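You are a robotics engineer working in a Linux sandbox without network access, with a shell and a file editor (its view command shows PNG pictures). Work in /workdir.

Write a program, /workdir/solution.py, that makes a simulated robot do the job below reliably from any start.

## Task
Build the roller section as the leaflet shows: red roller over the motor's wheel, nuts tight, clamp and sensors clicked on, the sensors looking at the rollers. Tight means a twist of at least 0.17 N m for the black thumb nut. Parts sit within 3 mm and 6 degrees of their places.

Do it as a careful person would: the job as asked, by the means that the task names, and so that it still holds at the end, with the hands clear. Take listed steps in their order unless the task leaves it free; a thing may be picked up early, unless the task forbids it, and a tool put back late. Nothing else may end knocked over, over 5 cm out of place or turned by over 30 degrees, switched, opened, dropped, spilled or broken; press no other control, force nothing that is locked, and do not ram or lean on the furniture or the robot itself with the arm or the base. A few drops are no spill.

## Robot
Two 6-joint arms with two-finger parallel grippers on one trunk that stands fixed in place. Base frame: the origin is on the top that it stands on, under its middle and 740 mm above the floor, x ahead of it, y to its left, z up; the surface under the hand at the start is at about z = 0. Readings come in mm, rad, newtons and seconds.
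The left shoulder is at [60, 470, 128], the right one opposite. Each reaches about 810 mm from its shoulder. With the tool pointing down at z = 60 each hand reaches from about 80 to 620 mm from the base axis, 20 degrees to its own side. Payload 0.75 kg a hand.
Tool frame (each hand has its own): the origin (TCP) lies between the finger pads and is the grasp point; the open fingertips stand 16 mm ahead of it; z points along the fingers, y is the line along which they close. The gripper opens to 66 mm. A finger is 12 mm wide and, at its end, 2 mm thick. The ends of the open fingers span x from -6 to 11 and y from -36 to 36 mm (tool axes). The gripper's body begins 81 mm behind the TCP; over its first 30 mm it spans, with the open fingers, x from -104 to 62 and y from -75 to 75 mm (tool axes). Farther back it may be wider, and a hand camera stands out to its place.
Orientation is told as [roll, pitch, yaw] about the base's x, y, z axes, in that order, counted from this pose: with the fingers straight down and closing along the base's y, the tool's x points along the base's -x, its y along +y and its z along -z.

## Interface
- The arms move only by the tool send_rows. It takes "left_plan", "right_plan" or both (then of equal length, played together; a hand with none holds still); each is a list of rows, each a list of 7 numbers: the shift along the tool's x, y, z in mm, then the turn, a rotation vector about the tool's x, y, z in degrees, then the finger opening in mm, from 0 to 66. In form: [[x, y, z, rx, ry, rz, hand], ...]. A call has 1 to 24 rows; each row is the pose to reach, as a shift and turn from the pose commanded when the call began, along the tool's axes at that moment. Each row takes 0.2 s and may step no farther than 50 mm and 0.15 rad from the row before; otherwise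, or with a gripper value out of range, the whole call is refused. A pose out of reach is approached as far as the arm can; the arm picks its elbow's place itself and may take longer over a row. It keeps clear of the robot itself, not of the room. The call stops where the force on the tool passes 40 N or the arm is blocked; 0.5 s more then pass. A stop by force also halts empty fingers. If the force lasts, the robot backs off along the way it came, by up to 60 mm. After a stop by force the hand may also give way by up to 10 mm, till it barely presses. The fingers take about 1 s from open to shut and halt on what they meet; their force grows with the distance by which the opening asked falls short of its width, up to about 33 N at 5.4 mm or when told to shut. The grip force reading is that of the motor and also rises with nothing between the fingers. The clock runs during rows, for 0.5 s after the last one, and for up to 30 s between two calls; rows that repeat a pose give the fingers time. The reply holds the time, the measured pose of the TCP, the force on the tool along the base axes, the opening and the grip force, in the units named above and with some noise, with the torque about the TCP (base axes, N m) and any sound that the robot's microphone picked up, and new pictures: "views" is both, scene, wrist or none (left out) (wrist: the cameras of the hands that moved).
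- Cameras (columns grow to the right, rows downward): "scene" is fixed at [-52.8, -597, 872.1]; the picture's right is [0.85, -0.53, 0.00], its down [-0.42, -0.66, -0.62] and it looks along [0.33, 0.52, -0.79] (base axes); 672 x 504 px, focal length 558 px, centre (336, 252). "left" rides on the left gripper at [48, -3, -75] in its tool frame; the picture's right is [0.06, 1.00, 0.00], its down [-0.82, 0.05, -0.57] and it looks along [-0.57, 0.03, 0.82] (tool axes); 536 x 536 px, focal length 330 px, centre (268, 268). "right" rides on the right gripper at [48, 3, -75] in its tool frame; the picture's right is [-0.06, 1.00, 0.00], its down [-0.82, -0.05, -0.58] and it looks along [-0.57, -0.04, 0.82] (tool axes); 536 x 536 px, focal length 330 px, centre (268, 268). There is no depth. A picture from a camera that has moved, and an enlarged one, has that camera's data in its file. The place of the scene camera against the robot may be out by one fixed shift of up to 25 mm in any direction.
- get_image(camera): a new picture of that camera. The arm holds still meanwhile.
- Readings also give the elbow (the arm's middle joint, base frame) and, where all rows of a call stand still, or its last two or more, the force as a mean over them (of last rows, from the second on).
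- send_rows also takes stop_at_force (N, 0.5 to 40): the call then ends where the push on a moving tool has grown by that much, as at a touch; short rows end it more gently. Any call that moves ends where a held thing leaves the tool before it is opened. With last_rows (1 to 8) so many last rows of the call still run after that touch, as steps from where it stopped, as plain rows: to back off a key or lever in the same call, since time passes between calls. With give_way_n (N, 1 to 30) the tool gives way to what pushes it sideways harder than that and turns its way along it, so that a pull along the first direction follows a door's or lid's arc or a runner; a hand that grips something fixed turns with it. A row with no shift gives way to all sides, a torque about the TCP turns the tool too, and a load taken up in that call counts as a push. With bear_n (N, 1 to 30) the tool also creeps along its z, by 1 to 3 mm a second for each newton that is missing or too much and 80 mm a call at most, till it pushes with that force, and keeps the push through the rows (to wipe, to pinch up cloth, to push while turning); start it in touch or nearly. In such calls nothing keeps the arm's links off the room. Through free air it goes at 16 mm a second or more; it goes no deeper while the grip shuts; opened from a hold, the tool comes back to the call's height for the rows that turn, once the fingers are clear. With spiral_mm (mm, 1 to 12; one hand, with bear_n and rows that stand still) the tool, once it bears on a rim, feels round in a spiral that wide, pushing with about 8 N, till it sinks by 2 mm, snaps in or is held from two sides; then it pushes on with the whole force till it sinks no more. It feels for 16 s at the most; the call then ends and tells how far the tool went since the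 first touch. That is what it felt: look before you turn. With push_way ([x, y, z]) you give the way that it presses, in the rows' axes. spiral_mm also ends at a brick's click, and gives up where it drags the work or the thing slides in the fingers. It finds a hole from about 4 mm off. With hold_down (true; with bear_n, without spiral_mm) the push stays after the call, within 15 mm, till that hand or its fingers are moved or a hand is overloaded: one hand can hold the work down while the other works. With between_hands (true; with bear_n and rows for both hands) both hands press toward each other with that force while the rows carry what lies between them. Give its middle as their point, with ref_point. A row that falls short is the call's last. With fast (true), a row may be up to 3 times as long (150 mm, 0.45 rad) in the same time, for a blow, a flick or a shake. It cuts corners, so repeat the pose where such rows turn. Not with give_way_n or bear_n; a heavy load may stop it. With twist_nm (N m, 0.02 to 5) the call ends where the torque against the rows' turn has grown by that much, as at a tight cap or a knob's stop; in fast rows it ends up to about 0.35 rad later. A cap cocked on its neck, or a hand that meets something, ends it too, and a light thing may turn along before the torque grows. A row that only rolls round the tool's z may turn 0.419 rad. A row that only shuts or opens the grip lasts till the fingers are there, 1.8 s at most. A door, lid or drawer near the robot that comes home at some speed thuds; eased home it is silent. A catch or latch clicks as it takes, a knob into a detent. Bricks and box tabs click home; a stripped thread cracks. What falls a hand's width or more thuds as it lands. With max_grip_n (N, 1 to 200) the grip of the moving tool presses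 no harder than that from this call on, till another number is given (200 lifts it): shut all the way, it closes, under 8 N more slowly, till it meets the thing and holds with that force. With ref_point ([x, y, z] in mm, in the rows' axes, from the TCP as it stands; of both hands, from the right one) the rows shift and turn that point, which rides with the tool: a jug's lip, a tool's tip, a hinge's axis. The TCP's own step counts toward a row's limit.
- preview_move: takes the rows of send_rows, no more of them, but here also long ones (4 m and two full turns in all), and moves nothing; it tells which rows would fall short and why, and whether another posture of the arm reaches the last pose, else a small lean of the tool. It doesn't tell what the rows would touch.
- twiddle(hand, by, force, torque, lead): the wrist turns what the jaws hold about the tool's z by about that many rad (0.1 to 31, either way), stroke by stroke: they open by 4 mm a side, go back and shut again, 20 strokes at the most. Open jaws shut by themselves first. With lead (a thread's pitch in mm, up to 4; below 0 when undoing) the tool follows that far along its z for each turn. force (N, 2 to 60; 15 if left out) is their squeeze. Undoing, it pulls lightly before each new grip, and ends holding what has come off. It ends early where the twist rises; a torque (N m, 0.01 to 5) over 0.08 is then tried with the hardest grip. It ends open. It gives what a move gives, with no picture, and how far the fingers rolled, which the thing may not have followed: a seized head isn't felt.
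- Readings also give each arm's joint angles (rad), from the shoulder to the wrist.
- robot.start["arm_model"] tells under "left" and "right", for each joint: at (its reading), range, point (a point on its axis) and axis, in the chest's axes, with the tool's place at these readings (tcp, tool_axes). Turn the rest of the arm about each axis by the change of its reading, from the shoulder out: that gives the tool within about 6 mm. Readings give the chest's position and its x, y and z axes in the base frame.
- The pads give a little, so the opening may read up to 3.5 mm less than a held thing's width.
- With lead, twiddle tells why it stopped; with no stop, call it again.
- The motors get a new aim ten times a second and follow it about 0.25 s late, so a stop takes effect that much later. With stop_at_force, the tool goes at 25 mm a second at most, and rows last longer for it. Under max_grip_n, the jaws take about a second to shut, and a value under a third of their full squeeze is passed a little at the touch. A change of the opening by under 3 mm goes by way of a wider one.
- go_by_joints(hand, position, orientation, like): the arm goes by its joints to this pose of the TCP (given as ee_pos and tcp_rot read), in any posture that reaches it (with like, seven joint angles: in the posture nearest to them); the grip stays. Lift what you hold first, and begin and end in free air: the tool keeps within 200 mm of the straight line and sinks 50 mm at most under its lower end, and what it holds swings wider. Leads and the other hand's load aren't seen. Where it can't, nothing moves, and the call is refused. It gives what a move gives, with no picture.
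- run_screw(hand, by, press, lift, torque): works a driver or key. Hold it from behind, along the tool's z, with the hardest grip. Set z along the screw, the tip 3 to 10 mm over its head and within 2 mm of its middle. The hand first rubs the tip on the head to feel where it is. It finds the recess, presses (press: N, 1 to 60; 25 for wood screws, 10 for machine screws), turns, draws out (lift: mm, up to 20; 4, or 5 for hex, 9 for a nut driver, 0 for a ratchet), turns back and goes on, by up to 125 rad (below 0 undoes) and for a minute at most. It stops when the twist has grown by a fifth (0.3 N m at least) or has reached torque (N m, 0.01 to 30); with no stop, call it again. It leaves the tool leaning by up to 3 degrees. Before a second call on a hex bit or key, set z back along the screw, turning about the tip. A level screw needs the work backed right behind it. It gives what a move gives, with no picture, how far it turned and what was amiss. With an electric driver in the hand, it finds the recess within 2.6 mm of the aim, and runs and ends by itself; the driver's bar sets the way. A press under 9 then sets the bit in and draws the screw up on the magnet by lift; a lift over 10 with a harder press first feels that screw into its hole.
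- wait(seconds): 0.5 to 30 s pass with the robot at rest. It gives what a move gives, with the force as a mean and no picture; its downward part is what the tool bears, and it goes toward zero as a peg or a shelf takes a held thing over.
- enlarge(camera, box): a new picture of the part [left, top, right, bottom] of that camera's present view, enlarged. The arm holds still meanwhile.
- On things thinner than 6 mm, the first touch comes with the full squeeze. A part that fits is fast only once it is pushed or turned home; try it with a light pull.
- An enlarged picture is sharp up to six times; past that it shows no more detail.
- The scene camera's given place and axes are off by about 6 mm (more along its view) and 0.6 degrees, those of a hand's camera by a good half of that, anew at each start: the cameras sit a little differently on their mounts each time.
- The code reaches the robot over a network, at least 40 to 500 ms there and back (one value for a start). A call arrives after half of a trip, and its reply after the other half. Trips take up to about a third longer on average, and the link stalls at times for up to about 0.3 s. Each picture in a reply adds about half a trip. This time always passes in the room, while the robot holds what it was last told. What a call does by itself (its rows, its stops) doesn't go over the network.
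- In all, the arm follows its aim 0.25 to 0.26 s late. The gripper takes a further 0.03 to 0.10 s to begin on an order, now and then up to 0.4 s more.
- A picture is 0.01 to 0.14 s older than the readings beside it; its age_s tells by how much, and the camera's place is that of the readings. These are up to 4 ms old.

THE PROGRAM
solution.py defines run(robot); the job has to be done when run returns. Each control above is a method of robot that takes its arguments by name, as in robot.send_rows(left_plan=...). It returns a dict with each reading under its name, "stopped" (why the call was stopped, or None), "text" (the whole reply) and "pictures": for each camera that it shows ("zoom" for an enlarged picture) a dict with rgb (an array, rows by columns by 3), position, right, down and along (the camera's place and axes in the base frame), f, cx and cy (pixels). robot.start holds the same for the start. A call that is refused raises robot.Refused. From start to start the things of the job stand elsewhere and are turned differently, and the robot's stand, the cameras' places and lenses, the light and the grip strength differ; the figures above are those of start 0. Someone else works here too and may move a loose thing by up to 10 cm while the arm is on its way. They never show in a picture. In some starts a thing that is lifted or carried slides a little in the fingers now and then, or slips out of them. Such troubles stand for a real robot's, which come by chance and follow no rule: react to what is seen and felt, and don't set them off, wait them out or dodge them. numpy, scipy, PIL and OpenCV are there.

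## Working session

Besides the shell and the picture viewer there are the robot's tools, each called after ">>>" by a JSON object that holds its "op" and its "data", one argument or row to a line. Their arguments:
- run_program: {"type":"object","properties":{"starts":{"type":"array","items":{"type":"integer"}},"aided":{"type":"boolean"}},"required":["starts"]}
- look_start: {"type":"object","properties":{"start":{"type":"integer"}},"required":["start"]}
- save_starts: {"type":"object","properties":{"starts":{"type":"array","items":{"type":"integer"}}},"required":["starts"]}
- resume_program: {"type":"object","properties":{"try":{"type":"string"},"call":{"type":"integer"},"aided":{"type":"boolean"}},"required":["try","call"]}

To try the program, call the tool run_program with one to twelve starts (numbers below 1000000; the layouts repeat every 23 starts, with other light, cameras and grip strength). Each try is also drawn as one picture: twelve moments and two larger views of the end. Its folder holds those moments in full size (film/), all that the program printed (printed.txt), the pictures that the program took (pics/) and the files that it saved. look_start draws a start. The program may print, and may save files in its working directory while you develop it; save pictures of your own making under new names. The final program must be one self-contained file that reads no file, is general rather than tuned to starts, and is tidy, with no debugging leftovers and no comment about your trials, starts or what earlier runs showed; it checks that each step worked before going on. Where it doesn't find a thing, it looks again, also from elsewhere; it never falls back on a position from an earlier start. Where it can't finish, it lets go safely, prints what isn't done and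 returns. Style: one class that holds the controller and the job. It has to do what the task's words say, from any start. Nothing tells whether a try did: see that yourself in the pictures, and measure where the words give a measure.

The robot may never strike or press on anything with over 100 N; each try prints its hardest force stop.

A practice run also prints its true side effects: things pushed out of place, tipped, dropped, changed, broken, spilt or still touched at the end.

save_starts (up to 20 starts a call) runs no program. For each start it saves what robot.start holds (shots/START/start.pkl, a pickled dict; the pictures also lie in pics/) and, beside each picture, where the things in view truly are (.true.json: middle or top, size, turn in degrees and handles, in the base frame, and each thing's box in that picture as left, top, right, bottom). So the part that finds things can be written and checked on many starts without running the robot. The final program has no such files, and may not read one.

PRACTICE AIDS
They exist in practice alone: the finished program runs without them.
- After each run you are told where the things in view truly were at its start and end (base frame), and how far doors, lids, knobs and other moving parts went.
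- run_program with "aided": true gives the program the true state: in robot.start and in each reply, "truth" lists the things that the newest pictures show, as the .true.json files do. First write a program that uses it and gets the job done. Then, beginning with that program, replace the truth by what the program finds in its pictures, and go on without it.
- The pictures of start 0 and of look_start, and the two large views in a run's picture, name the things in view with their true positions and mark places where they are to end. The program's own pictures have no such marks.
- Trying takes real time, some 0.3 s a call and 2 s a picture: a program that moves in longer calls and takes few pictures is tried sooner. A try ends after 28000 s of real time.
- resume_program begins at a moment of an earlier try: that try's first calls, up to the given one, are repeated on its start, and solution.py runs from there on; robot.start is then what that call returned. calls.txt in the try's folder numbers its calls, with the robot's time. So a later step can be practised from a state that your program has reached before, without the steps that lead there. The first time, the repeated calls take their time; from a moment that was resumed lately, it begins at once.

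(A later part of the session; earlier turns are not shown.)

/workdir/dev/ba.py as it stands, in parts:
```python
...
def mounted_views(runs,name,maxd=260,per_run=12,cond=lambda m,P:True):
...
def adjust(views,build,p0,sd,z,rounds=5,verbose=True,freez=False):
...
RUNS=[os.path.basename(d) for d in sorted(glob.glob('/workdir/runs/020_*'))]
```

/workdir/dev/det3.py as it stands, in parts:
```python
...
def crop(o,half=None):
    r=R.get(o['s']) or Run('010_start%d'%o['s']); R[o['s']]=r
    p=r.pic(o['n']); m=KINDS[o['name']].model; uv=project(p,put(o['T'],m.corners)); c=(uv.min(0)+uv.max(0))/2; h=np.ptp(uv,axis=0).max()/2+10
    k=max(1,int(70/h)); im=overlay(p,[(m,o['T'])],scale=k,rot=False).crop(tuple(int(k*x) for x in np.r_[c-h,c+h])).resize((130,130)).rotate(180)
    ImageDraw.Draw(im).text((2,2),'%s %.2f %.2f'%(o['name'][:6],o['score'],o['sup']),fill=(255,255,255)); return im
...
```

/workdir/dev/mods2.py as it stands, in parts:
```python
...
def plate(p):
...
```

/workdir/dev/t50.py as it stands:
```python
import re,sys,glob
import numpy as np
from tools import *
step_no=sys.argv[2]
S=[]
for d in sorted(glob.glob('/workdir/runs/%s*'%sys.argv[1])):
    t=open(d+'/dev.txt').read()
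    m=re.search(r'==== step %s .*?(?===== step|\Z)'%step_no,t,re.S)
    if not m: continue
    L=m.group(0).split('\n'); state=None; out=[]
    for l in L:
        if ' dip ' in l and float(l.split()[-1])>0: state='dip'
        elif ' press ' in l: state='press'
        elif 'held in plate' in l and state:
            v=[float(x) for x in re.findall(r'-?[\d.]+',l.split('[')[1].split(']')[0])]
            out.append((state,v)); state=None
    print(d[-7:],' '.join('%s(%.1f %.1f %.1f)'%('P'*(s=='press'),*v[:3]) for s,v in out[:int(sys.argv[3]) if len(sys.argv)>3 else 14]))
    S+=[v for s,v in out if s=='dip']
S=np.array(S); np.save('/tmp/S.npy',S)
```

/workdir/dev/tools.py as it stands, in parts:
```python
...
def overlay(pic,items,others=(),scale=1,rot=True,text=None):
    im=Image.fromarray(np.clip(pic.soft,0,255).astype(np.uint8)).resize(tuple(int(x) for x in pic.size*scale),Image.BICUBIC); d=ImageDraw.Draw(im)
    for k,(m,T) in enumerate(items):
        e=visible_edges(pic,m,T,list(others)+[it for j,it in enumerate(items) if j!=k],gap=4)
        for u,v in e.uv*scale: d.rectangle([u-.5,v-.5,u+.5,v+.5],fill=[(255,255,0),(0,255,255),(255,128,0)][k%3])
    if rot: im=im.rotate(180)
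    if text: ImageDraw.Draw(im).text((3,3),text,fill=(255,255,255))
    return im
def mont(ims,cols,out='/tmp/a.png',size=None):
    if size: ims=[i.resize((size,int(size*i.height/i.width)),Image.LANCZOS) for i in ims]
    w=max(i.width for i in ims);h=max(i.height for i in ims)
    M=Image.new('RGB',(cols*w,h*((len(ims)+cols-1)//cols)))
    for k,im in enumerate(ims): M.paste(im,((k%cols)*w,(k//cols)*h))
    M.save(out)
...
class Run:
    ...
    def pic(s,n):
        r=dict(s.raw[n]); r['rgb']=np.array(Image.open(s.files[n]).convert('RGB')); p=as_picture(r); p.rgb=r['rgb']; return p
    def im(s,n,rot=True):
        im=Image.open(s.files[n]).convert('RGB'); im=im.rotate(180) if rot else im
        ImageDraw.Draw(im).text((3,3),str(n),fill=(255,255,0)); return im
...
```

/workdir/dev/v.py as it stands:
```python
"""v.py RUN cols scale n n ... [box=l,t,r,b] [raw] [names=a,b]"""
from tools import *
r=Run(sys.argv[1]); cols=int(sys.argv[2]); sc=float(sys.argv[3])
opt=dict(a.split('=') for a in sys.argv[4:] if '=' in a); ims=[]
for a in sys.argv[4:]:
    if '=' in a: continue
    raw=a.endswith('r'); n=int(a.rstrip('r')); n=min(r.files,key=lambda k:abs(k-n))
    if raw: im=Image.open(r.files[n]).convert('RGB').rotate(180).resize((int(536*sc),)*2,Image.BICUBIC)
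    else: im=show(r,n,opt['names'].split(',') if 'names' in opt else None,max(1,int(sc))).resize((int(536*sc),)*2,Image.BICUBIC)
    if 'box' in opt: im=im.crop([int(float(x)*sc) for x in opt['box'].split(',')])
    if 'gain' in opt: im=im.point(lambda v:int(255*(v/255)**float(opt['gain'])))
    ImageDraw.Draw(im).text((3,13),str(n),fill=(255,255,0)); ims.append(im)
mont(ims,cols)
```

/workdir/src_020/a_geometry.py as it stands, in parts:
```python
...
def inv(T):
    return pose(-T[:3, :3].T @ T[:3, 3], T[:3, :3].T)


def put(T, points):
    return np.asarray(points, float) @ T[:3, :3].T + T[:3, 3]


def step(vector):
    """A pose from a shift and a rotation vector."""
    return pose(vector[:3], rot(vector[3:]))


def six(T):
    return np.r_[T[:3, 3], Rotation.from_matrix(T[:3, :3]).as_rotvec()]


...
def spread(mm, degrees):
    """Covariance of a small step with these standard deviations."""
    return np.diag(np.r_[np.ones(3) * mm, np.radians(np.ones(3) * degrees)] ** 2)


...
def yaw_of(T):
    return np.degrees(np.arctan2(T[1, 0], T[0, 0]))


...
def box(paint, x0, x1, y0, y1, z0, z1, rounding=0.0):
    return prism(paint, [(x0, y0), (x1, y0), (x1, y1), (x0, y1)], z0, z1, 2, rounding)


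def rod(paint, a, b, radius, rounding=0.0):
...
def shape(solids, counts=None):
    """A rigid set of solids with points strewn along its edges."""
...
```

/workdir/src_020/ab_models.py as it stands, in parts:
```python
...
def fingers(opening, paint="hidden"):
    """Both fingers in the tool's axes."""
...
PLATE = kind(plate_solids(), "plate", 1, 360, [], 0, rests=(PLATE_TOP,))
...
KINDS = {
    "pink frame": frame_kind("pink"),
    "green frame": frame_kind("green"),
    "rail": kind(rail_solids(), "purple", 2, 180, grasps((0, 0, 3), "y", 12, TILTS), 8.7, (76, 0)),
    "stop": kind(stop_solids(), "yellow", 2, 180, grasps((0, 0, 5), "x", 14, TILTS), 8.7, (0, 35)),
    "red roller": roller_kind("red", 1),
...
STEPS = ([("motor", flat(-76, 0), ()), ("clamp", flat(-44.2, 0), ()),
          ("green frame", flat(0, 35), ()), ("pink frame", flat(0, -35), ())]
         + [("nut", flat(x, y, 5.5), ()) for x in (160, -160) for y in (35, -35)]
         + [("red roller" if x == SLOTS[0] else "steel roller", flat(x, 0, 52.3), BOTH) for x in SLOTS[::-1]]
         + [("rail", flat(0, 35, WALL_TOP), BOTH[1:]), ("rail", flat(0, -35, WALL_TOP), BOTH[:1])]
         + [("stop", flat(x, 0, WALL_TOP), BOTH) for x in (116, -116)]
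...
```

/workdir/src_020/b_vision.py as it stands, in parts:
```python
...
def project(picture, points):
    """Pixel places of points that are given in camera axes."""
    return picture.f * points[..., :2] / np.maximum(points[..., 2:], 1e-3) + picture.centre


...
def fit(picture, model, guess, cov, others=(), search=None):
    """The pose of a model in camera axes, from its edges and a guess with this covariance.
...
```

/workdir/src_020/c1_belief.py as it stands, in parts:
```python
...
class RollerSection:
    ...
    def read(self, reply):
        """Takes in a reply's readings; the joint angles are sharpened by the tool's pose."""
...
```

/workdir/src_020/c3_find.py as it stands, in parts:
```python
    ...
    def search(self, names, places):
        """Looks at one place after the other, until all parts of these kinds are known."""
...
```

View /tmp/a.png

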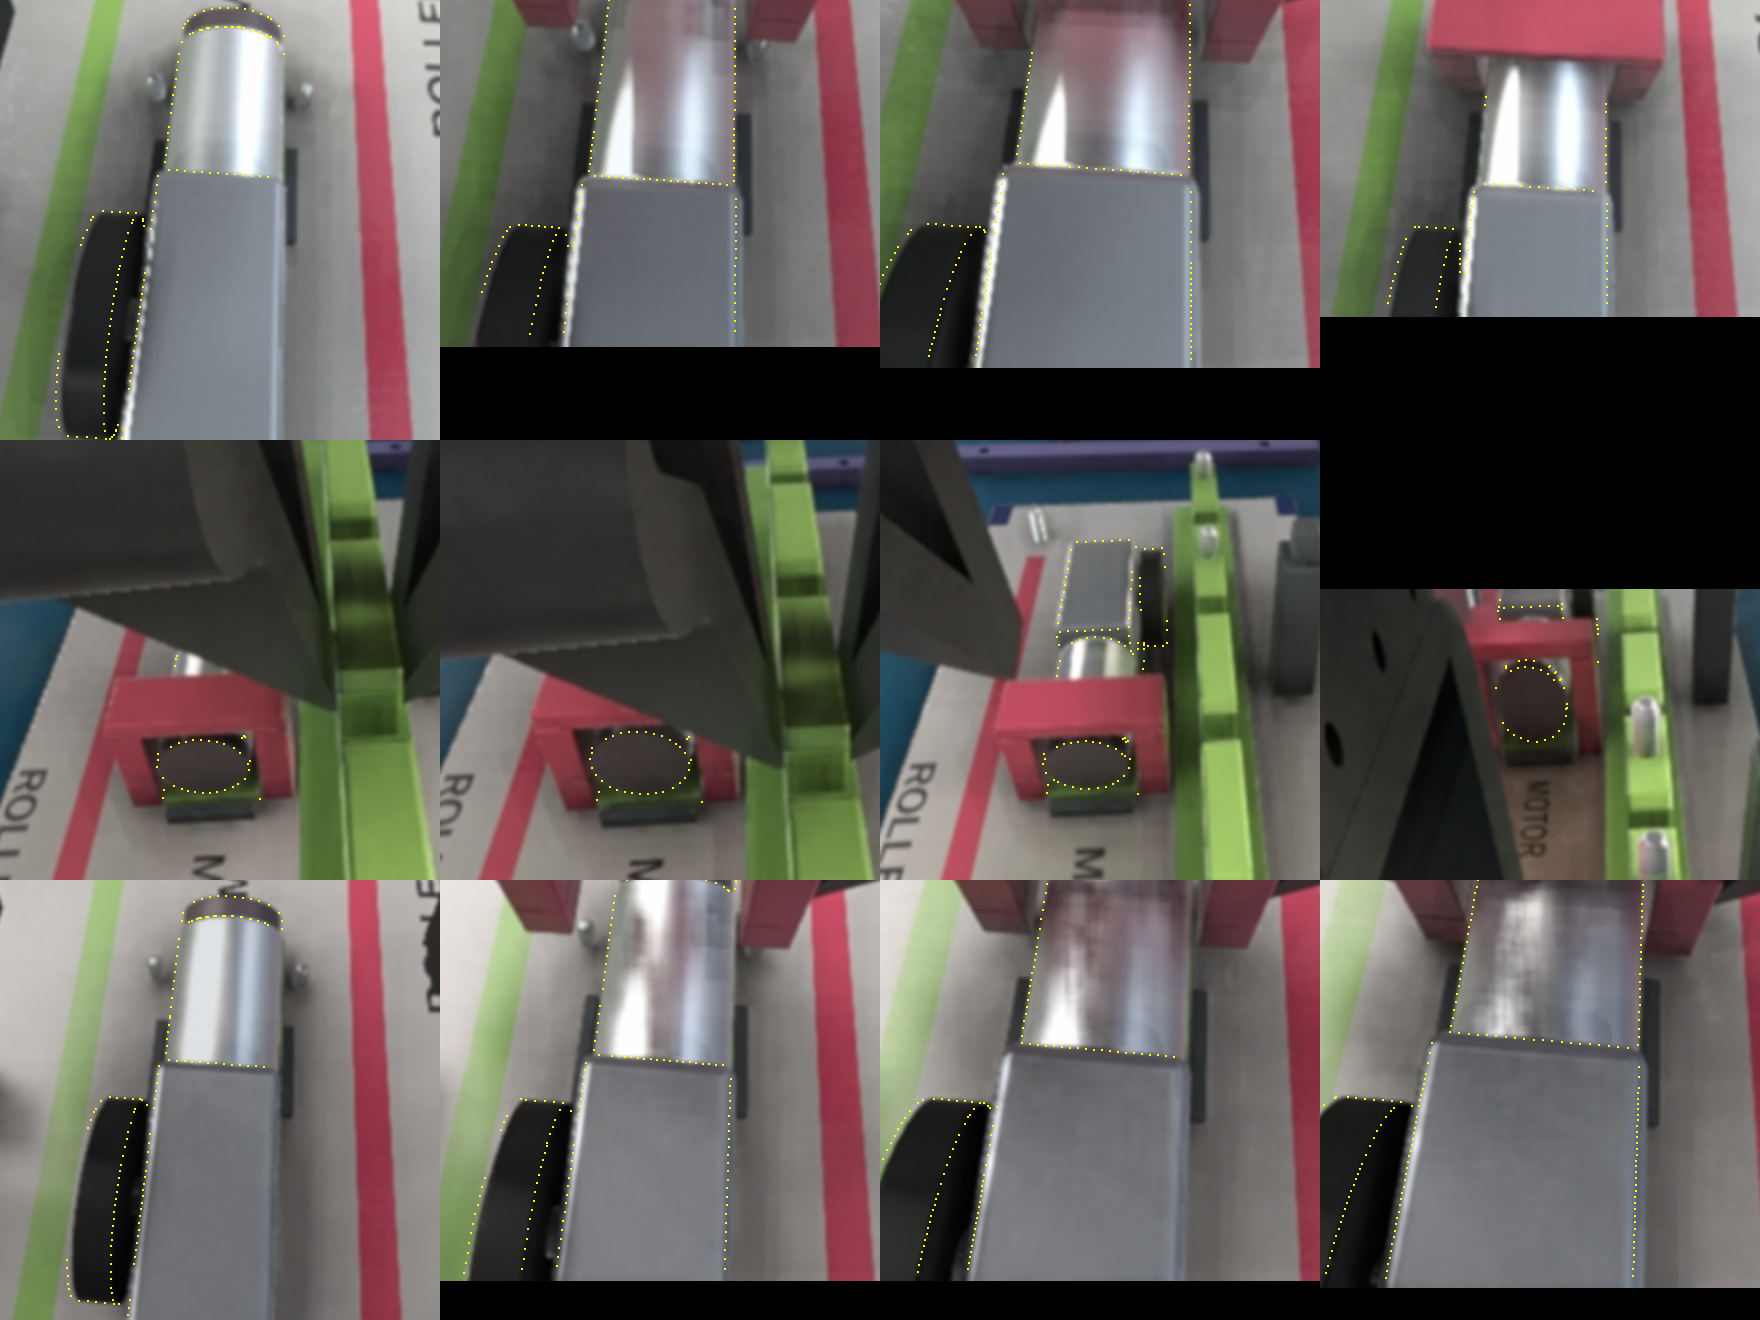

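```bash
cd /workdir/dev; cat > t51.py <<'EOF'
from ba import *
V=mounted_views(RUNS,'motor',per_run=8); print(len(V))
def build(p):
    return [box("green", -42, 42, -p.bw, p.bw, 0, p.bh, 0.7), box("gear", p.g0, p.g1, -p.gw, p.gw, p.bh, p.gh, 1.5),
            rod("steel", (p.g1, 0, p.cz), (p.c1, 0, p.cz), p.cr), rod("cap", (p.c1, 0, p.cz), (p.c2, 0, p.cz), p.kr, 1.0),
            rod("black", (p.wx, p.w0, p.wz), (p.wx, p.w1, p.wz), p.wr, 0.7),
            rod("pink", (p.wx, p.w1-.1, p.wz), (p.wx, p.w1+.1, p.wz), 9)]
p0=dict(bw=13,bh=5,g0=-40,g1=4,gw=12.2,gh=33,cz=17.5,c1=36,cr=12,c2=41,kr=12,wx=-19,w0=14.4,w1=21.5,wz=23.5,wr=16.8)
p,poses=adjust(V,build,p0,1.0,0.0,6)
for k,T in poses.items(): print(k[0],six(T)[:2],yaw_of(T))
ims=[]
M=shape(build(Bag(**p)))
for v in V[0:2]+V[8:10]:
    T=v.plate@poses[v.key]; im=overlay(v.pic,[(M,T)],v.oth,5,False); uv=project(v.pic,put(T,(-5,5,25)))*5
    ims.append(im.crop([int(x) for x in (uv[0]-400,uv[1]-300,uv[0]+400,uv[1]+300)]).rotate(180))
mont(ims,2)
EOF
python t51.py
```

```text
72
0 sup 0.861 bw=13.00 bh=4.94 g0=-40.26 g1=3.98 gw=11.74 gh=33.09 cz=17.74 c1=35.77 cr=12.12 c2=41.08 kr=11.99 wx=-18.95 w0=14.39 w1=21.37 wz=23.80 wr=16.62
1 sup 0.864 bw=12.94 bh=5.16 g0=-40.26 g1=4.00 gw=11.70 gh=33.06 cz=17.72 c1=35.82 cr=12.08 c2=41.09 kr=11.91 wx=-19.02 w0=14.45 w1=21.35 wz=23.87 wr=16.67
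2 sup 0.823 bw=12.96 bh=5.19 g0=-40.41 g1=3.89 gw=11.77 gh=32.99 cz=17.71 c1=35.70 cr=12.07 c2=40.97 kr=11.86 wx=-19.11 w0=14.57 w1=21.43 wz=23.85 wr=16.66
3 sup 0.793 bw=13.01 bh=5.21 g0=-40.46 g1=3.84 gw=11.82 gh=32.96 cz=17.71 c1=35.65 cr=12.07 c2=40.92 kr=11.84 wx=-19.14 w0=14.65 w1=21.50 wz=23.79 wr=16.66
4 sup 0.794 bw=13.01 bh=5.29 g0=-40.51 g1=3.79 gw=11.82 gh=32.96 cz=17.71 c1=35.59 cr=12.07 c2=40.87 kr=11.83 wx=-19.18 w0=14.66 w1=21.52 wz=23.77 wr=16.67
5 sup 0.794 bw=13.00 bh=5.31 g0=-40.52 g1=3.78 gw=11.82 gh=32.96 cz=17.72 c1=35.58 cr=12.07 c2=40.87 kr=11.83 wx=-19.19 w0=14.66 w1=21.53 wz=23.76 wr=16.67
sd bw=0.04 bh=0.14 g0=0.09 g1=0.08 gw=0.01 gh=0.06 cz=0.04 c1=0.08 cr=0.02 c2=0.08 kr=0.02 wx=0.08 w0=0.02 w1=0.03 wz=0.08 wr=0.03
020_start26 [-76.1   -0.57] 0.6283182654368625
020_start31 [-75.98  -0.77] -0.05383899772485734
020_start33 [-76.42   0.21] 0.10924192924076083
020_start34 [-75.1    0.27] 0.034014033340078464
020_start36 [-74.99  -0.09] 0.2844686342311737
020_start37 [-76.26  -0.22] 0.01848911673516456
020_start39 [-76.1   -0.06] 0.05823175690238238
020_start43 [-75.6   -0.55] 0.12103920639942535
020_start45 [-76.41  -0.42] 0.23518153440782147
```

View /tmp/a.png

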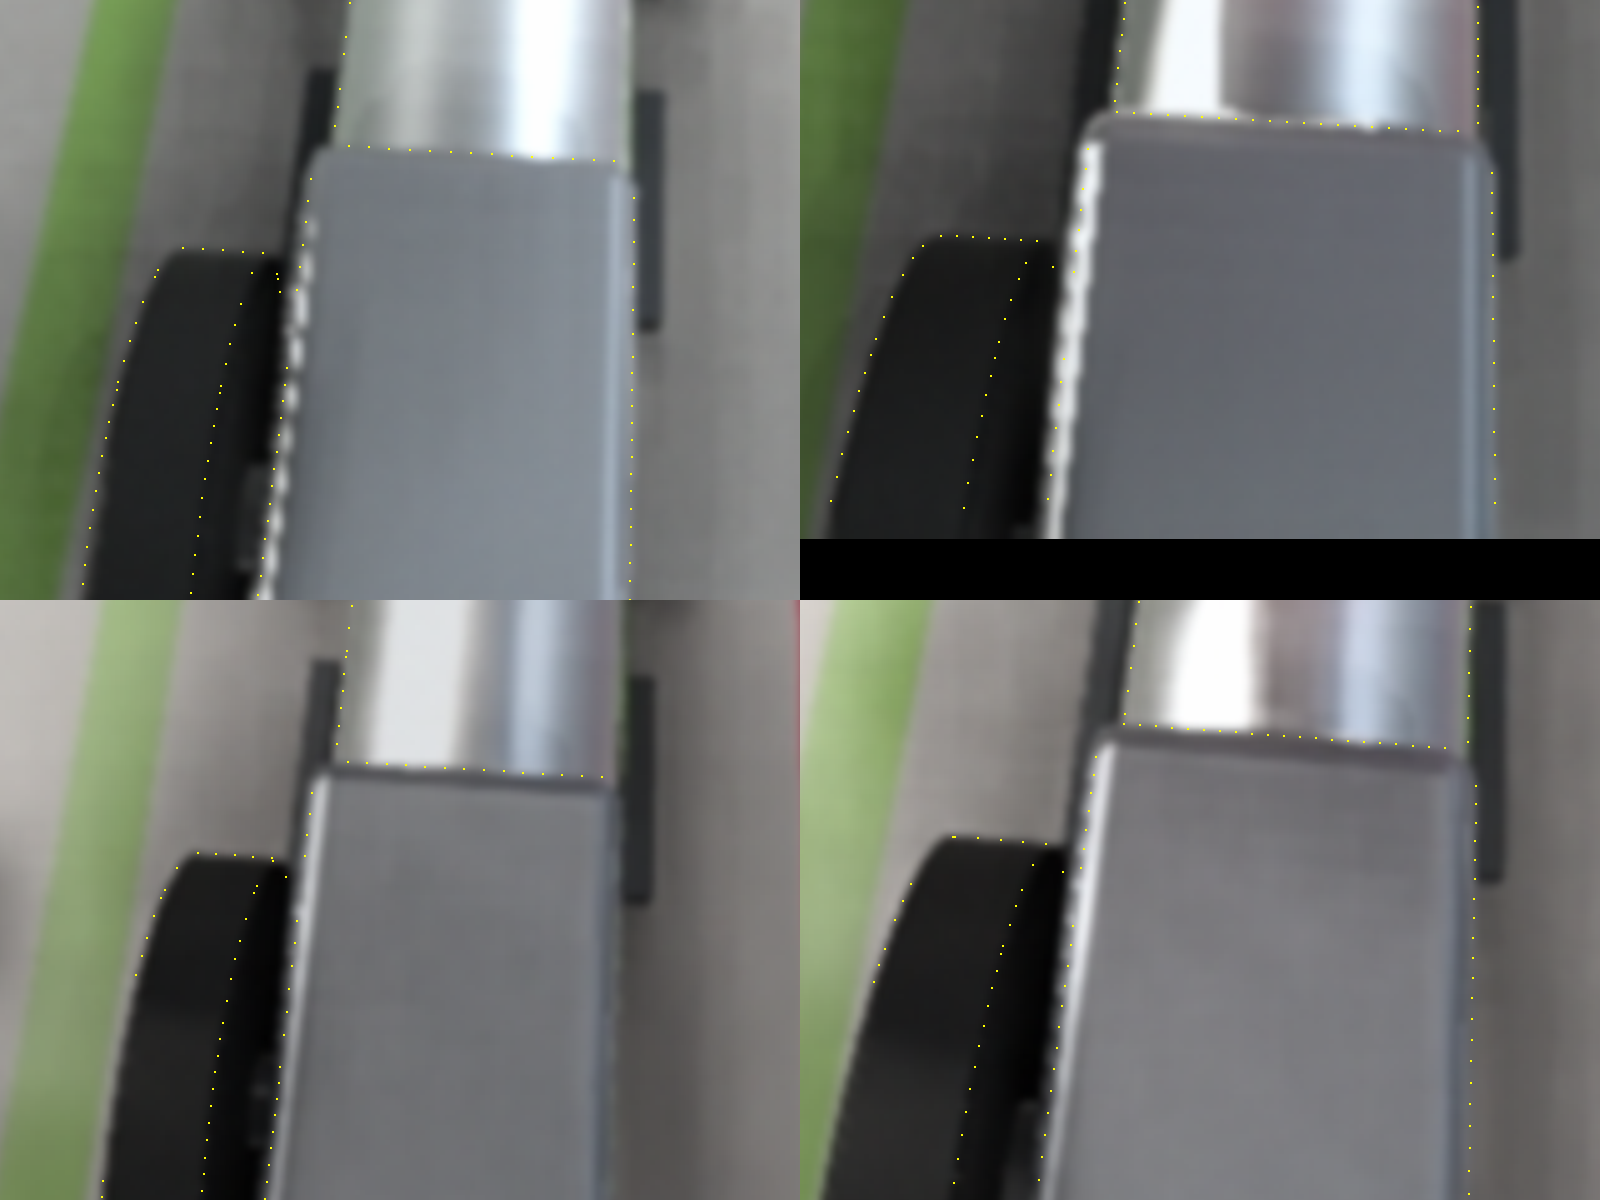

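```bash
cd /workdir/dev; cat > t52.py <<'EOF'
import re,sys,glob
from tools import *
for k,(name,seat,_) in enumerate(STEPS):
    P=[];I=[];D=[]
    for d in sorted(glob.glob('/workdir/runs/%s*'%sys.argv[1])):
        t=open(d+'/dev.txt').read()
        m=re.search(r'==== step %d .*?(?===== step|\Z)'%k,t,re.S)
        if not m: continue
        state=None
        for l in m.group(0).split('\n'):
            if ' dip ' in l and float(l.split()[-1])>0: state='dip'
            elif ' press ' in l: state='press'
            elif 'held in plate' in l and state:
                v=np.array([float(x) for x in re.findall(r'-?[\d.]+',l.split('[')[1].split(']')[0])])
                (P if state=='press' else D).append(six(inv(seat)@step(v*np.r_[1,1,1,[np.pi/180]*3]))*np.r_[1,1,1,[180/np.pi]*3]); state=None
    P=np.array(P) if P else np.array(D)
    print(k,name,len(P),len(D),'mean',P.mean(0),'sd',P.std(0))
EOF
python t52.py 020; python t50.py 020 15 30 | grep 36
```

```text
0 motor 53 240 mean [-0.39 -0.2   1.79  0.06  0.54  0.02] sd [0.48 0.37 0.34 0.19 0.3  0.16]
1 clamp 11 11 mean [-0.13  0.28 -0.41  0.55  0.57 -0.05] sd [0.78 0.56 0.74 1.26 1.16 0.05]
2 green frame 12 18 mean [ 0.55  0.17 -0.41  0.09 -0.06 -0.  ] sd [1.09 0.6  0.44 0.2  0.25 0.1 ]
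3 pink frame 12 13 mean [-0.39  0.05  0.01  0.08  0.23 -0.05] sd [0.7  0.55 0.24 0.07 0.11 0.11]
4 nut 12 12 mean [ 0.11 -0.19  7.7  -0.53  0.68  0.06] sd [0.14 0.12 0.42 0.38 0.76 0.23]
5 nut 12 12 mean [-0.01  0.    7.84 -0.14  0.78  0.18] sd [0.15 0.13 0.6  0.36 0.71 0.45]
6 nut 12 12 mean [-0.04 -0.17  8.09 -0.9  -0.01  0.01] sd [0.31 0.18 0.85 0.67 1.39 0.19]
7 nut 13 13 mean [-0.33 -0.19  8.09 -0.75  0.   -0.14] sd [0.25 0.19 0.96 0.74 1.11 0.22]
8 steel roller 13 14 mean [-0.33 -0.29 -0.78  0.03  0.39 -0.47] sd [0.42 0.83 1.47 2.03 0.27 0.8 ]
9 steel roller 13 13 mean [-0.2  -0.45 -0.88  0.11  0.29 -0.54] sd [0.5  0.81 1.32 1.98 0.38 0.71]
10 steel roller 15 11 mean [ 0.13  0.11  4.04  0.86  0.27 -0.41] sd [ 0.74  0.85 11.25  1.9   0.44  0.74]
11 steel roller 8 8 mean [ 0.2   0.11 -1.03  0.58  0.19 -0.8 ] sd [0.31 0.36 0.54 0.54 0.26 0.6 ]
12 steel roller 8 8 mean [-0.08  0.26 -1.25  0.74  0.42 -0.79] sd [0.7  1.07 0.3  0.17 0.39 0.64]
13 red roller 22 10 mean [-0.32  0.1   9.33 -0.09  0.07 -0.37] sd [ 0.99  0.72 13.94  0.47  0.26  0.74]
14 rail 21 13 mean [ 0.08  0.11  7.8  -0.07 -0.05 -0.02] sd [ 0.85  0.65 13.43  0.26  0.4   0.2 ]
15 rail 20 73 mean [-0.62  0.33  8.18 -0.01  0.15 -0.01] sd [ 1.1   0.65 13.29  0.33  0.26  0.2 ]
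16 stop 16 8 mean [-0.29 -0.09  6.65 -0.43 -0.16 -0.21] sd [ 0.53  0.72 11.87  0.5   0.59  0.71]
17 stop 20 8 mean [-0.05  0.05  8.21 -0.35 -0.   -0.21] sd [ 0.54  0.93 12.14  0.25  0.38  0.74]
18 sensor 22 10 mean [-0.1  -0.05  8.61  0.35 -0.05  0.03] sd [ 0.31  0.55 13.53  0.51  0.32  0.2 ]
19 sensor 21 9 mean [-0.28  0.36  7.32  0.1   0.27 -0.01] sd [ 0.49  0.58 12.91  0.4   0.33  0.24]
start34 (-0.3 -36.6 64.9) P(-0.6 -36.1 60.4)
start36 (-1.6 -34.8 69.8) (-0.7 -35.0 69.8) (0.2 -35.2 69.9) (-1.4 -34.8 69.9) (-0.2 -36.4 69.6) (-2.3 -33.6 69.3) (-0.9 -34.7 69.2) (1.4 -35.2 69.2) (-0.9 -35.9 69.1) (1.6 -36.0 69.0) (-0.3 -34.2 68.9) (1.6 -35.5 68.8) (-0.6 -36.0 68.8) (0.6 -35.5 69.5) (0.5 -35.4 69.6) (0.8 -35.0 69.5) (-0.3 -34.7 69.3) (-0.0 -35.8 69.5) (0.8 -34.4 69.6) (0.5 -35.9 69.2) (1.7 -35.2 69.3) (-1.3 -35.3 69.1) (1.4 -36.9 69.2) (0.1 -34.6 69.2) (1.5 -34.4 69.2) (-0.1 -35.8 68.9) (-0.9 -34.4 69.7) (-1.4 -34.6 69.6) (1.1 -35.5 69.7) (-0.4 -35.3 69.5)
```

```bash
cd /workdir/dev; cat > t53.py <<'EOF'
"""in-hand fits at the moment after pressing, with other models"""
from ba import *
import re
def pressed(runs,k):
    out=[]
    for rn in runs:
        t=open('/workdir/runs/'+rn+'/dev.txt').read(); r=None
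        m=re.search(r'==== step %d .*?(?===== step|\Z)'%k,t,re.S)
        if not m: continue
        for mm in list(re.finditer(r'cpu=\d+ press \w+ \d+\n(?:   #.*\n)*   pic \[(\d+)\]',m.group(0)))[-3:]:
            n=int(mm.group(1)); r=r or Run(rn)
            pl=[x for x in r.meas if x['n'][0]==n and x['name']=='plate'][0]; me=[x for x in r.meas if x['n'][0]==n and x['name']==STEPS[k][0]][0]
            view=pl['T']@inv(pl['plate'])
            oth=[(fingers(round(me['width']*2)/2),inv(me['mount'])),(PLATE.model,pl['T'])]+[(KINDS[b].model,view@U) for b,U,_,self in me['things'] if not self]
            out.append(Bag(rn=rn,n=n,pic=r.pic(n),plate=pl['T'],T=me['T'],oth=oth))
    return out
def evaluate(V,M,seat,verbose=False):
    R=[]
    for v in V:
        f=fit(v.pic,M,v.T,spread(1.5,1.5),v.oth); f=fit(v.pic,M,f.T,spread(1.5,1.5),v.oth)
        R.append(np.r_[six(inv(v.plate@seat)@f.T)*np.r_[1,1,1,[180/np.pi]*3],f.support,f.swell])
        if verbose: print(v.rn,v.n,R[-1])
    R=np.array(R); print(len(R),'mean',R.mean(0),'sd',R.std(0))
if __name__=='__main__':
    V=pressed(RUNS,0)
    def build(p):
        return [box("green", -42, 42, -p.bw, p.bw, 0, p.bh, 0.7), box("gear", p.g0, p.g1, -p.gw, p.gw, p.bh, p.gh, 1.5),
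            rod("steel", (p.g1, 0, p.cz), (p.c1, 0, p.cz), p.cr), rod("cap", (p.c1, 0, p.cz), (p.c2, 0, p.cz), p.kr, 1.0),
            rod("black", (p.wx, p.w0, p.wz), (p.wx, p.w1, p.wz), p.wr, 0.7),
            rod("pink", (p.wx, p.w1-.1, p.wz), (p.wx, p.w1+.1, p.wz), 9)]
    p=dict(bw=13,bh=5,g0=-40.2,g1=4,gw=11.85,gh=33,cz=17.7,c1=35.8,cr=12.07,c2=41,kr=11.9,wx=-19,w0=14.6,w1=21.5,wz=23.8,wr=16.67)
    evaluate(V,KINDS['motor'].model,STEPS[0][1])
    evaluate(V,shape(build(Bag(**p))),STEPS[0][1],True)
    evaluate(V,shape(build(Bag(**dict(p,gw=12)))),STEPS[0][1])
EOF
python t53.py
```

```text
22 mean [-0.35 -0.28  1.67  0.05  0.46 -0.04  0.78 -0.39] sd [0.57 0.49 0.48 0.37 0.5  0.19 0.06 0.62]
020_start26 139 [ 0.1  -0.13  0.63  0.25  0.25 -0.28  0.8  -0.72]
020_start26 297 [-0.29 -0.02  0.76  0.81  0.19 -0.59  0.8  -0.69]
020_start26 377 [-0.5  -0.85  0.66 -0.22  0.25  0.75  0.78 -1.13]
020_start31 169 [-0.6  -1.37  0.23 -0.71  0.05  0.34  0.83 -0.39]
020_start31 225 [-0.15 -1.41  0.18 -1.05 -0.07 -0.02  0.8   0.04]
020_start32 817 [-0.45 -0.78  0.31 -0.21  0.14  0.16  0.77 -0.58]
020_start32 852 [-0.37 -0.61  0.42 -0.01  0.07 -0.06  0.81 -0.66]
020_start32 963 [ 0.34  0.06  0.38 -0.19  0.21  0.29  0.82 -0.72]
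020_start33 142 [ 0.61 -0.35  0.01 -1.27 -0.06  0.33  0.77  0.35]
020_start33 222 [-0.36 -0.55  0.16 -0.54 -0.11  0.03  0.77  0.48]
020_start34 124 [ 0.87 -0.17  0.04 -1.12  0.16  0.68  0.8   0.26]
020_start35 923 [-1.1  -0.84  1.29 -0.51  1.03  0.58  0.7  -0.39]
020_start35 935 [-0.68 -1.14  0.38 -0.34  0.08  0.31  0.74 -0.72]
020_start35 1039 [ 0.71  0.38  0.37  0.32  0.03 -0.04  0.73 -0.72]
020_start36 162 [ 0.57 -0.04  0.73  0.06  0.62  0.12  0.75  0.93]
020_start37 173 [-0.42 -0.81  0.27 -1.08  0.1   0.29  0.72 -0.16]
020_start39 101 [-0.45 -0.25  0.53 -0.07  0.16  0.05  0.78 -1.08]
020_start40 1016 [ 1.04  0.57 -0.38  0.87 -0.49 -0.27  0.82 -0.77]
020_start40 1063 [ 0.74  0.1   0.32 -0.26  0.01  0.    0.84 -0.53]
020_start40 1119 [ 0.76 -0.01  0.23 -0.33  0.   -0.27  0.85 -0.35]
020_start43 140 [-0.75 -0.81  1.12  0.69  0.98  0.28  0.72  0.74]
020_start45 305 [-0.92 -1.35  0.56 -0.98  0.3   0.16  0.72  0.52]
22 mean [-0.06 -0.47  0.42 -0.27  0.18  0.13  0.78 -0.29] sd [0.63 0.56 0.36 0.61 0.33 0.32 0.04 0.58]
22 mean [-0.01 -0.    0.4   0.5  -0.02 -0.14  0.75 -0.99] sd [0.75 0.49 0.47 0.62 0.4  0.24 0.05 0.46]
```

```bash
cd /workdir/runs; awk '/==== step 15/,/!!! mount/' 020_start36/dev.txt | head -60 | cut -c1-180; grep -E "^(pink|green) frame|^rail" 020_start36/dev.txt
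```

```text
==== step 15 rail call 1265
#1265 t=2177 cpu=202 fetch rail 
#1265 t=2177 cpu=203 pick right rail cost 2.26 [310.82 -198.53 20.45 | 0.98 -7.99 11.50] w 12 at [ 310.09 -198.62    0.49] 
   pic [1268] r rail sup 0.90 n 145 move [0.13 -0.76 0.01 | -0.00 -0.02 0.12] sd [2.18 0.06 0.67 | 0.26 0.25 0.05] sw -0.0 
   pic [1270] r rail sup 0.91 n 161 move [-0.09 -0.25 -0.03 | 0.03 -0.04 0.08] sd [2.16 0.06 0.63 | 0.26 0.23 0.04] sw -0.2 
   pic [1272] r rail sup 0.90 n 176 move [-0.40 0.17 0.01 | -0.02 -0.02 0.02] sd [1.73 0.06 0.56 | 0.26 0.21 0.04] sw -0.2 
   #1272 servo 0 calls from [-0.25 -0.12 0.59 | 0.18 0.06 0.33] to [-0.25 -0.12 0.59 | 0.18 0.06 0.33]
   #1273 fingers 0 -> 10.6 33.1
   pic [1274] r rail sup 0.89 n 149 move [0.56 0.10 -0.05 | -0.00 -0.12 -0.01] sd [1.76 0.08 0.53 | 0.40 0.27 0.04] sw -0.2 
   picked True
#1274 t=2196 cpu=204 insert right  
   pic [1277] r plate sup 0.95 n 59 move [-0.23 -0.81 0.46 | -0.05 -0.03 -0.06] sd [0.23 0.10 0.40 | 0.13 0.12 0.07] sw 0.5 
   pic [1277] r pink frame sup 0.93 n 43 move [-0.23 0.11 -0.31 | 0.03 -0.04 -0.03] sd [0.24 0.08 0.40 | 0.14 0.13 0.05] sw -2.4 
   pic [1277] r rail sup 0.88 n 146 move [-0.11 0.02 -0.05 | 0.05 0.37 -0.14] sd [1.76 0.19 0.56 | 0.96 0.41 0.04] sw -0.1 
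   pic [1277] r rail sup 0.88 n 146 move [-0.15 0.02 -0.21 | 0.02 0.42 -0.14] sd [3.90 0.41 1.37 | 2.08 0.48 0.04] sw 0.0 wide
   held in plate [2.89 -33.80 97.83 | 0.04 0.53 0.10] F [-2.2, -6.6, -1.5] w 10.6
   pic [1279] r plate sup 0.89 n 63 move [-0.07 -0.08 0.10 | -0.00 -0.00 -0.05] sd [0.21 0.11 0.37 | 0.13 0.11 0.05] sw 1.1 
   pic [1279] r pink frame sup 0.94 n 49 move [-0.05 0.11 -0.06 | -0.01 -0.03 -0.02] sd [0.22 0.09 0.37 | 0.14 0.11 0.04] sw -1.6 
   pic [1279] r rail sup 0.86 n 144 move [-0.10 0.02 -0.04 | 0.03 0.05 -0.03] sd [1.70 0.19 0.53 | 0.96 0.31 0.03] sw -0.2 
   pic [1279] r rail sup 0.85 n 136 move [0.79 0.06 -0.57 | 0.03 -0.04 -0.07] sd [3.07 0.40 1.19 | 2.07 0.42 0.04] sw 0.1 wide
   held in plate [0.93 -36.12 73.87 | -0.03 -0.03 -0.07] F [1.1, 2.0, -0.1] w 10.6
   #1291 servo 12 calls from [0.79 0.17 -4.87 | 0.03 -0.04 0.24] to [0.02 -0.60 -3.29 | -0.17 0.55 0.14]
#1291 t=2225 cpu=206 dip right 7.785255418752445
#1292 t=2227 cpu=206 dip right 5.280070191382098
   pic [1294] r plate sup 0.85 n 64 move [0.05 -0.44 0.04 | -0.04 0.01 -0.02] sd [0.23 0.11 0.41 | 0.15 0.12 0.06] sw 1.3 
   pic [1294] r pink frame sup 0.94 n 48 move [-0.04 0.15 -0.04 | -0.02 -0.03 -0.01] sd [0.24 0.09 0.41 | 0.15 0.12 0.04] sw -1.8 
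   pic [1294] r rail sup 0.86 n 150 move [-0.08 -0.01 0.01 | 0.00 0.19 -0.19] sd [1.66 0.19 0.53 | 0.96 0.35 0.04] sw 0.1 
   pic [1294] r rail sup 0.86 n 149 move [-0.09 -0.02 0.12 | -0.01 0.25 -0.21] sd [3.87 0.40 1.38 | 2.08 0.48 0.04] sw 0.0 wide
   held in plate [-1.56 -34.79 69.76 | 0.59 0.34 -0.09] F [-0.3, 0.1, 3.3] w 10.6
#1294 t=2229 cpu=207 dip right -3.6872562470641093
#1295 t=2232 cpu=207 dip right -3.3153771893960293
   pic [1297] r plate sup 0.94 n 57 move [0.04 -0.06 0.04 | -0.01 0.02 0.05] sd [0.23 0.10 0.41 | 0.16 0.12 0.06] sw 0.7 
   pic [1297] r pink frame sup 0.94 n 45 move [-0.11 0.14 -0.16 | 0.00 -0.04 -0.00] sd [0.23 0.08 0.40 | 0.16 0.12 0.04] sw -2.2 
   pic [1297] r rail sup 0.88 n 147 move [-0.00 0.00 0.01 | 0.00 0.07 -0.03] sd [1.64 0.19 0.53 | 0.97 0.36 0.04] sw 0.1 
   pic [1297] r rail sup 0.88 n 148 move [0.01 -0.00 0.08 | -0.00 0.11 -0.04] sd [3.86 0.40 1.38 | 2.08 0.47 0.04] sw 0.0 wide
   held in plate [-2.04 -34.50 73.75 | 0.79 0.93 -0.26] F [-1.3, -2.5, -2.1] w 10.6
   #1302 servo 5 calls from [-0.53 -2.48 -4.76 | -0.93 0.79 0.43] to [0.43 -0.27 -3.21 | -0.36 0.57 -0.06]
   pic [1303] r plate sup 0.85 n 67 move [0.08 -0.03 0.07 | -0.02 0.00 0.00] sd [0.21 0.09 0.37 | 0.16 0.10 0.04] sw 1.3 
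   pic [1303] r pink frame sup 0.94 n 50 move [-0.01 0.11 -0.02 | -0.02 -0.03 0.01] sd [0.21 0.08 0.36 | 0.16 0.11 0.03] sw -1.6 
   pic [1303] r rail sup 0.89 n 146 move [0.01 0.01 -0.01 | 0.01 -0.06 -0.02] sd [1.61 0.19 0.51 | 0.97 0.28 0.03] sw -0.0 
   pic [1303] r rail sup 0.88 n 143 move [0.07 0.02 -0.11 | 0.02 -0.15 -0.04] sd [3.62 0.40 1.35 | 2.08 0.48 0.04] sw 0.0 wide
   held in plate [0.34 -35.73 72.13 | 0.60 0.32 0.21] F [2.9, 7.3, 0.4] w 10.6
   #1309 servo 6 calls from [0.64 -0.31 -3.14 | -0.32 0.60 -0.03] to [0.26 -0.27 -3.31 | -0.35 0.70 0.06]
#1309 t=2253 cpu=209 dip right 7.803989218807462
#1310 t=2254 cpu=209 dip right 5.355642282762293
   pic [1312] r plate sup 0.87 n 65 move [0.06 -0.33 0.14 | -0.04 0.02 -0.02] sd [0.23 0.12 0.41 | 0.17 0.12 0.06] sw 1.3 
   pic [1312] r pink frame sup 0.94 n 47 move [-0.06 0.14 -0.06 | -0.02 -0.02 -0.03] sd [0.24 0.09 0.40 | 0.17 0.12 0.04] sw -1.7 
   pic [1312] r rail sup 0.86 n 150 move [-0.00 -0.01 0.00 | -0.00 -0.01 -0.02] sd [1.61 0.19 0.51 | 0.97 0.36 0.04] sw 0.0 
   pic [1312] r rail sup 0.86 n 147 move [-0.73 -0.02 0.23 | 0.00 0.03 -0.02] sd [3.13 0.40 1.20 | 2.08 0.43 0.04] sw -0.1 wide
   held in plate [-0.73 -34.95 69.81 | 0.74 0.38 0.03] F [5.6, 13.4, 8.0] w 10.6
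#1312 t=2257 cpu=210 dip right -3.694673225105465
   pic [1314] r plate sup 0.94 n 62 move [-0.10 -0.03 0.04 | 0.02 0.03 0.06] sd [0.23 0.10 0.41 | 0.18 0.12 0.06] sw 0.5 
   pic [1314] r pink frame sup 0.94 n 45 move [-0.10 0.15 -0.14 | -0.01 -0.04 0.00] sd [0.24 0.08 0.40 | 0.18 0.12 0.04] sw -2.3 
   pic [1314] r rail sup 0.88 n 149 move [-0.00 0.00 0.01 | 0.00 0.13 -0.01] sd [1.60 0.19 0.52 | 0.98 0.36 0.04] sw 0.1 
   pic [1314] r rail sup 0.88 n 150 move [-0.07 -0.00 0.17 | 0.00 0.22 -0.00] sd [4.17 0.40 1.45 | 2.08 0.49 0.04] sw 0.0 wide
   held in plate [-1.63 -34.78 73.96 | 0.99 1.01 -0.10] F [3.6, 6.2, 1.2] w 10.6
   #1318 servo 4 calls from [-0.16 -2.73 -4.98 | -1.01 0.98 0.28] to [0.46 -0.06 -2.21 | 0.02 0.90 0.04]
   pic [1319] r plate sup 0.82 n 69 move [0.26 -0.01 -0.08 | -0.01 -0.01 -0.01] sd [0.21 0.10 0.37 | 0.17 0.10 0.04] sw 1.0 
   pic [1319] r pink frame sup 0.94 n 48 move [-0.04 0.13 -0.04 | -0.03 -0.03 -0.00] sd [0.22 0.09 0.36 | 0.18 0.11 0.03] sw -2.0 
   pic [1319] r rail sup 0.87 n 147 move [-0.01 0.00 0.01 | -0.00 -0.04 -0.00] sd [1.57 0.19 0.49 | 0.98 0.28 0.03] sw 0.0 
pink frame True [271.85 39.88 15.41 | 0.21 -0.17 -89.73] mounted [0.76 0.10 -0.63 | 0.23 -0.00 0.19]
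green frame True [342.42 40.31 15.98 | 0.15 -0.03 -89.80] mounted [0.42 0.67 -0.07 | 0.11 0.05 0.12]
rail True [342.53 40.03 76.88 | -1.35 1.44 -89.81] mounted [0.67 0.79 0.52 | -1.78 0.03 0.10]
rail True [313.24 -195.47 0.45 | -0.00 -0.00 -168.09] 
```

```bash
cd /workdir/dev; python v.py 020_start36 3 1 1268 1272 1277 1294 1294r 1312r
```

```text
(no output)
```

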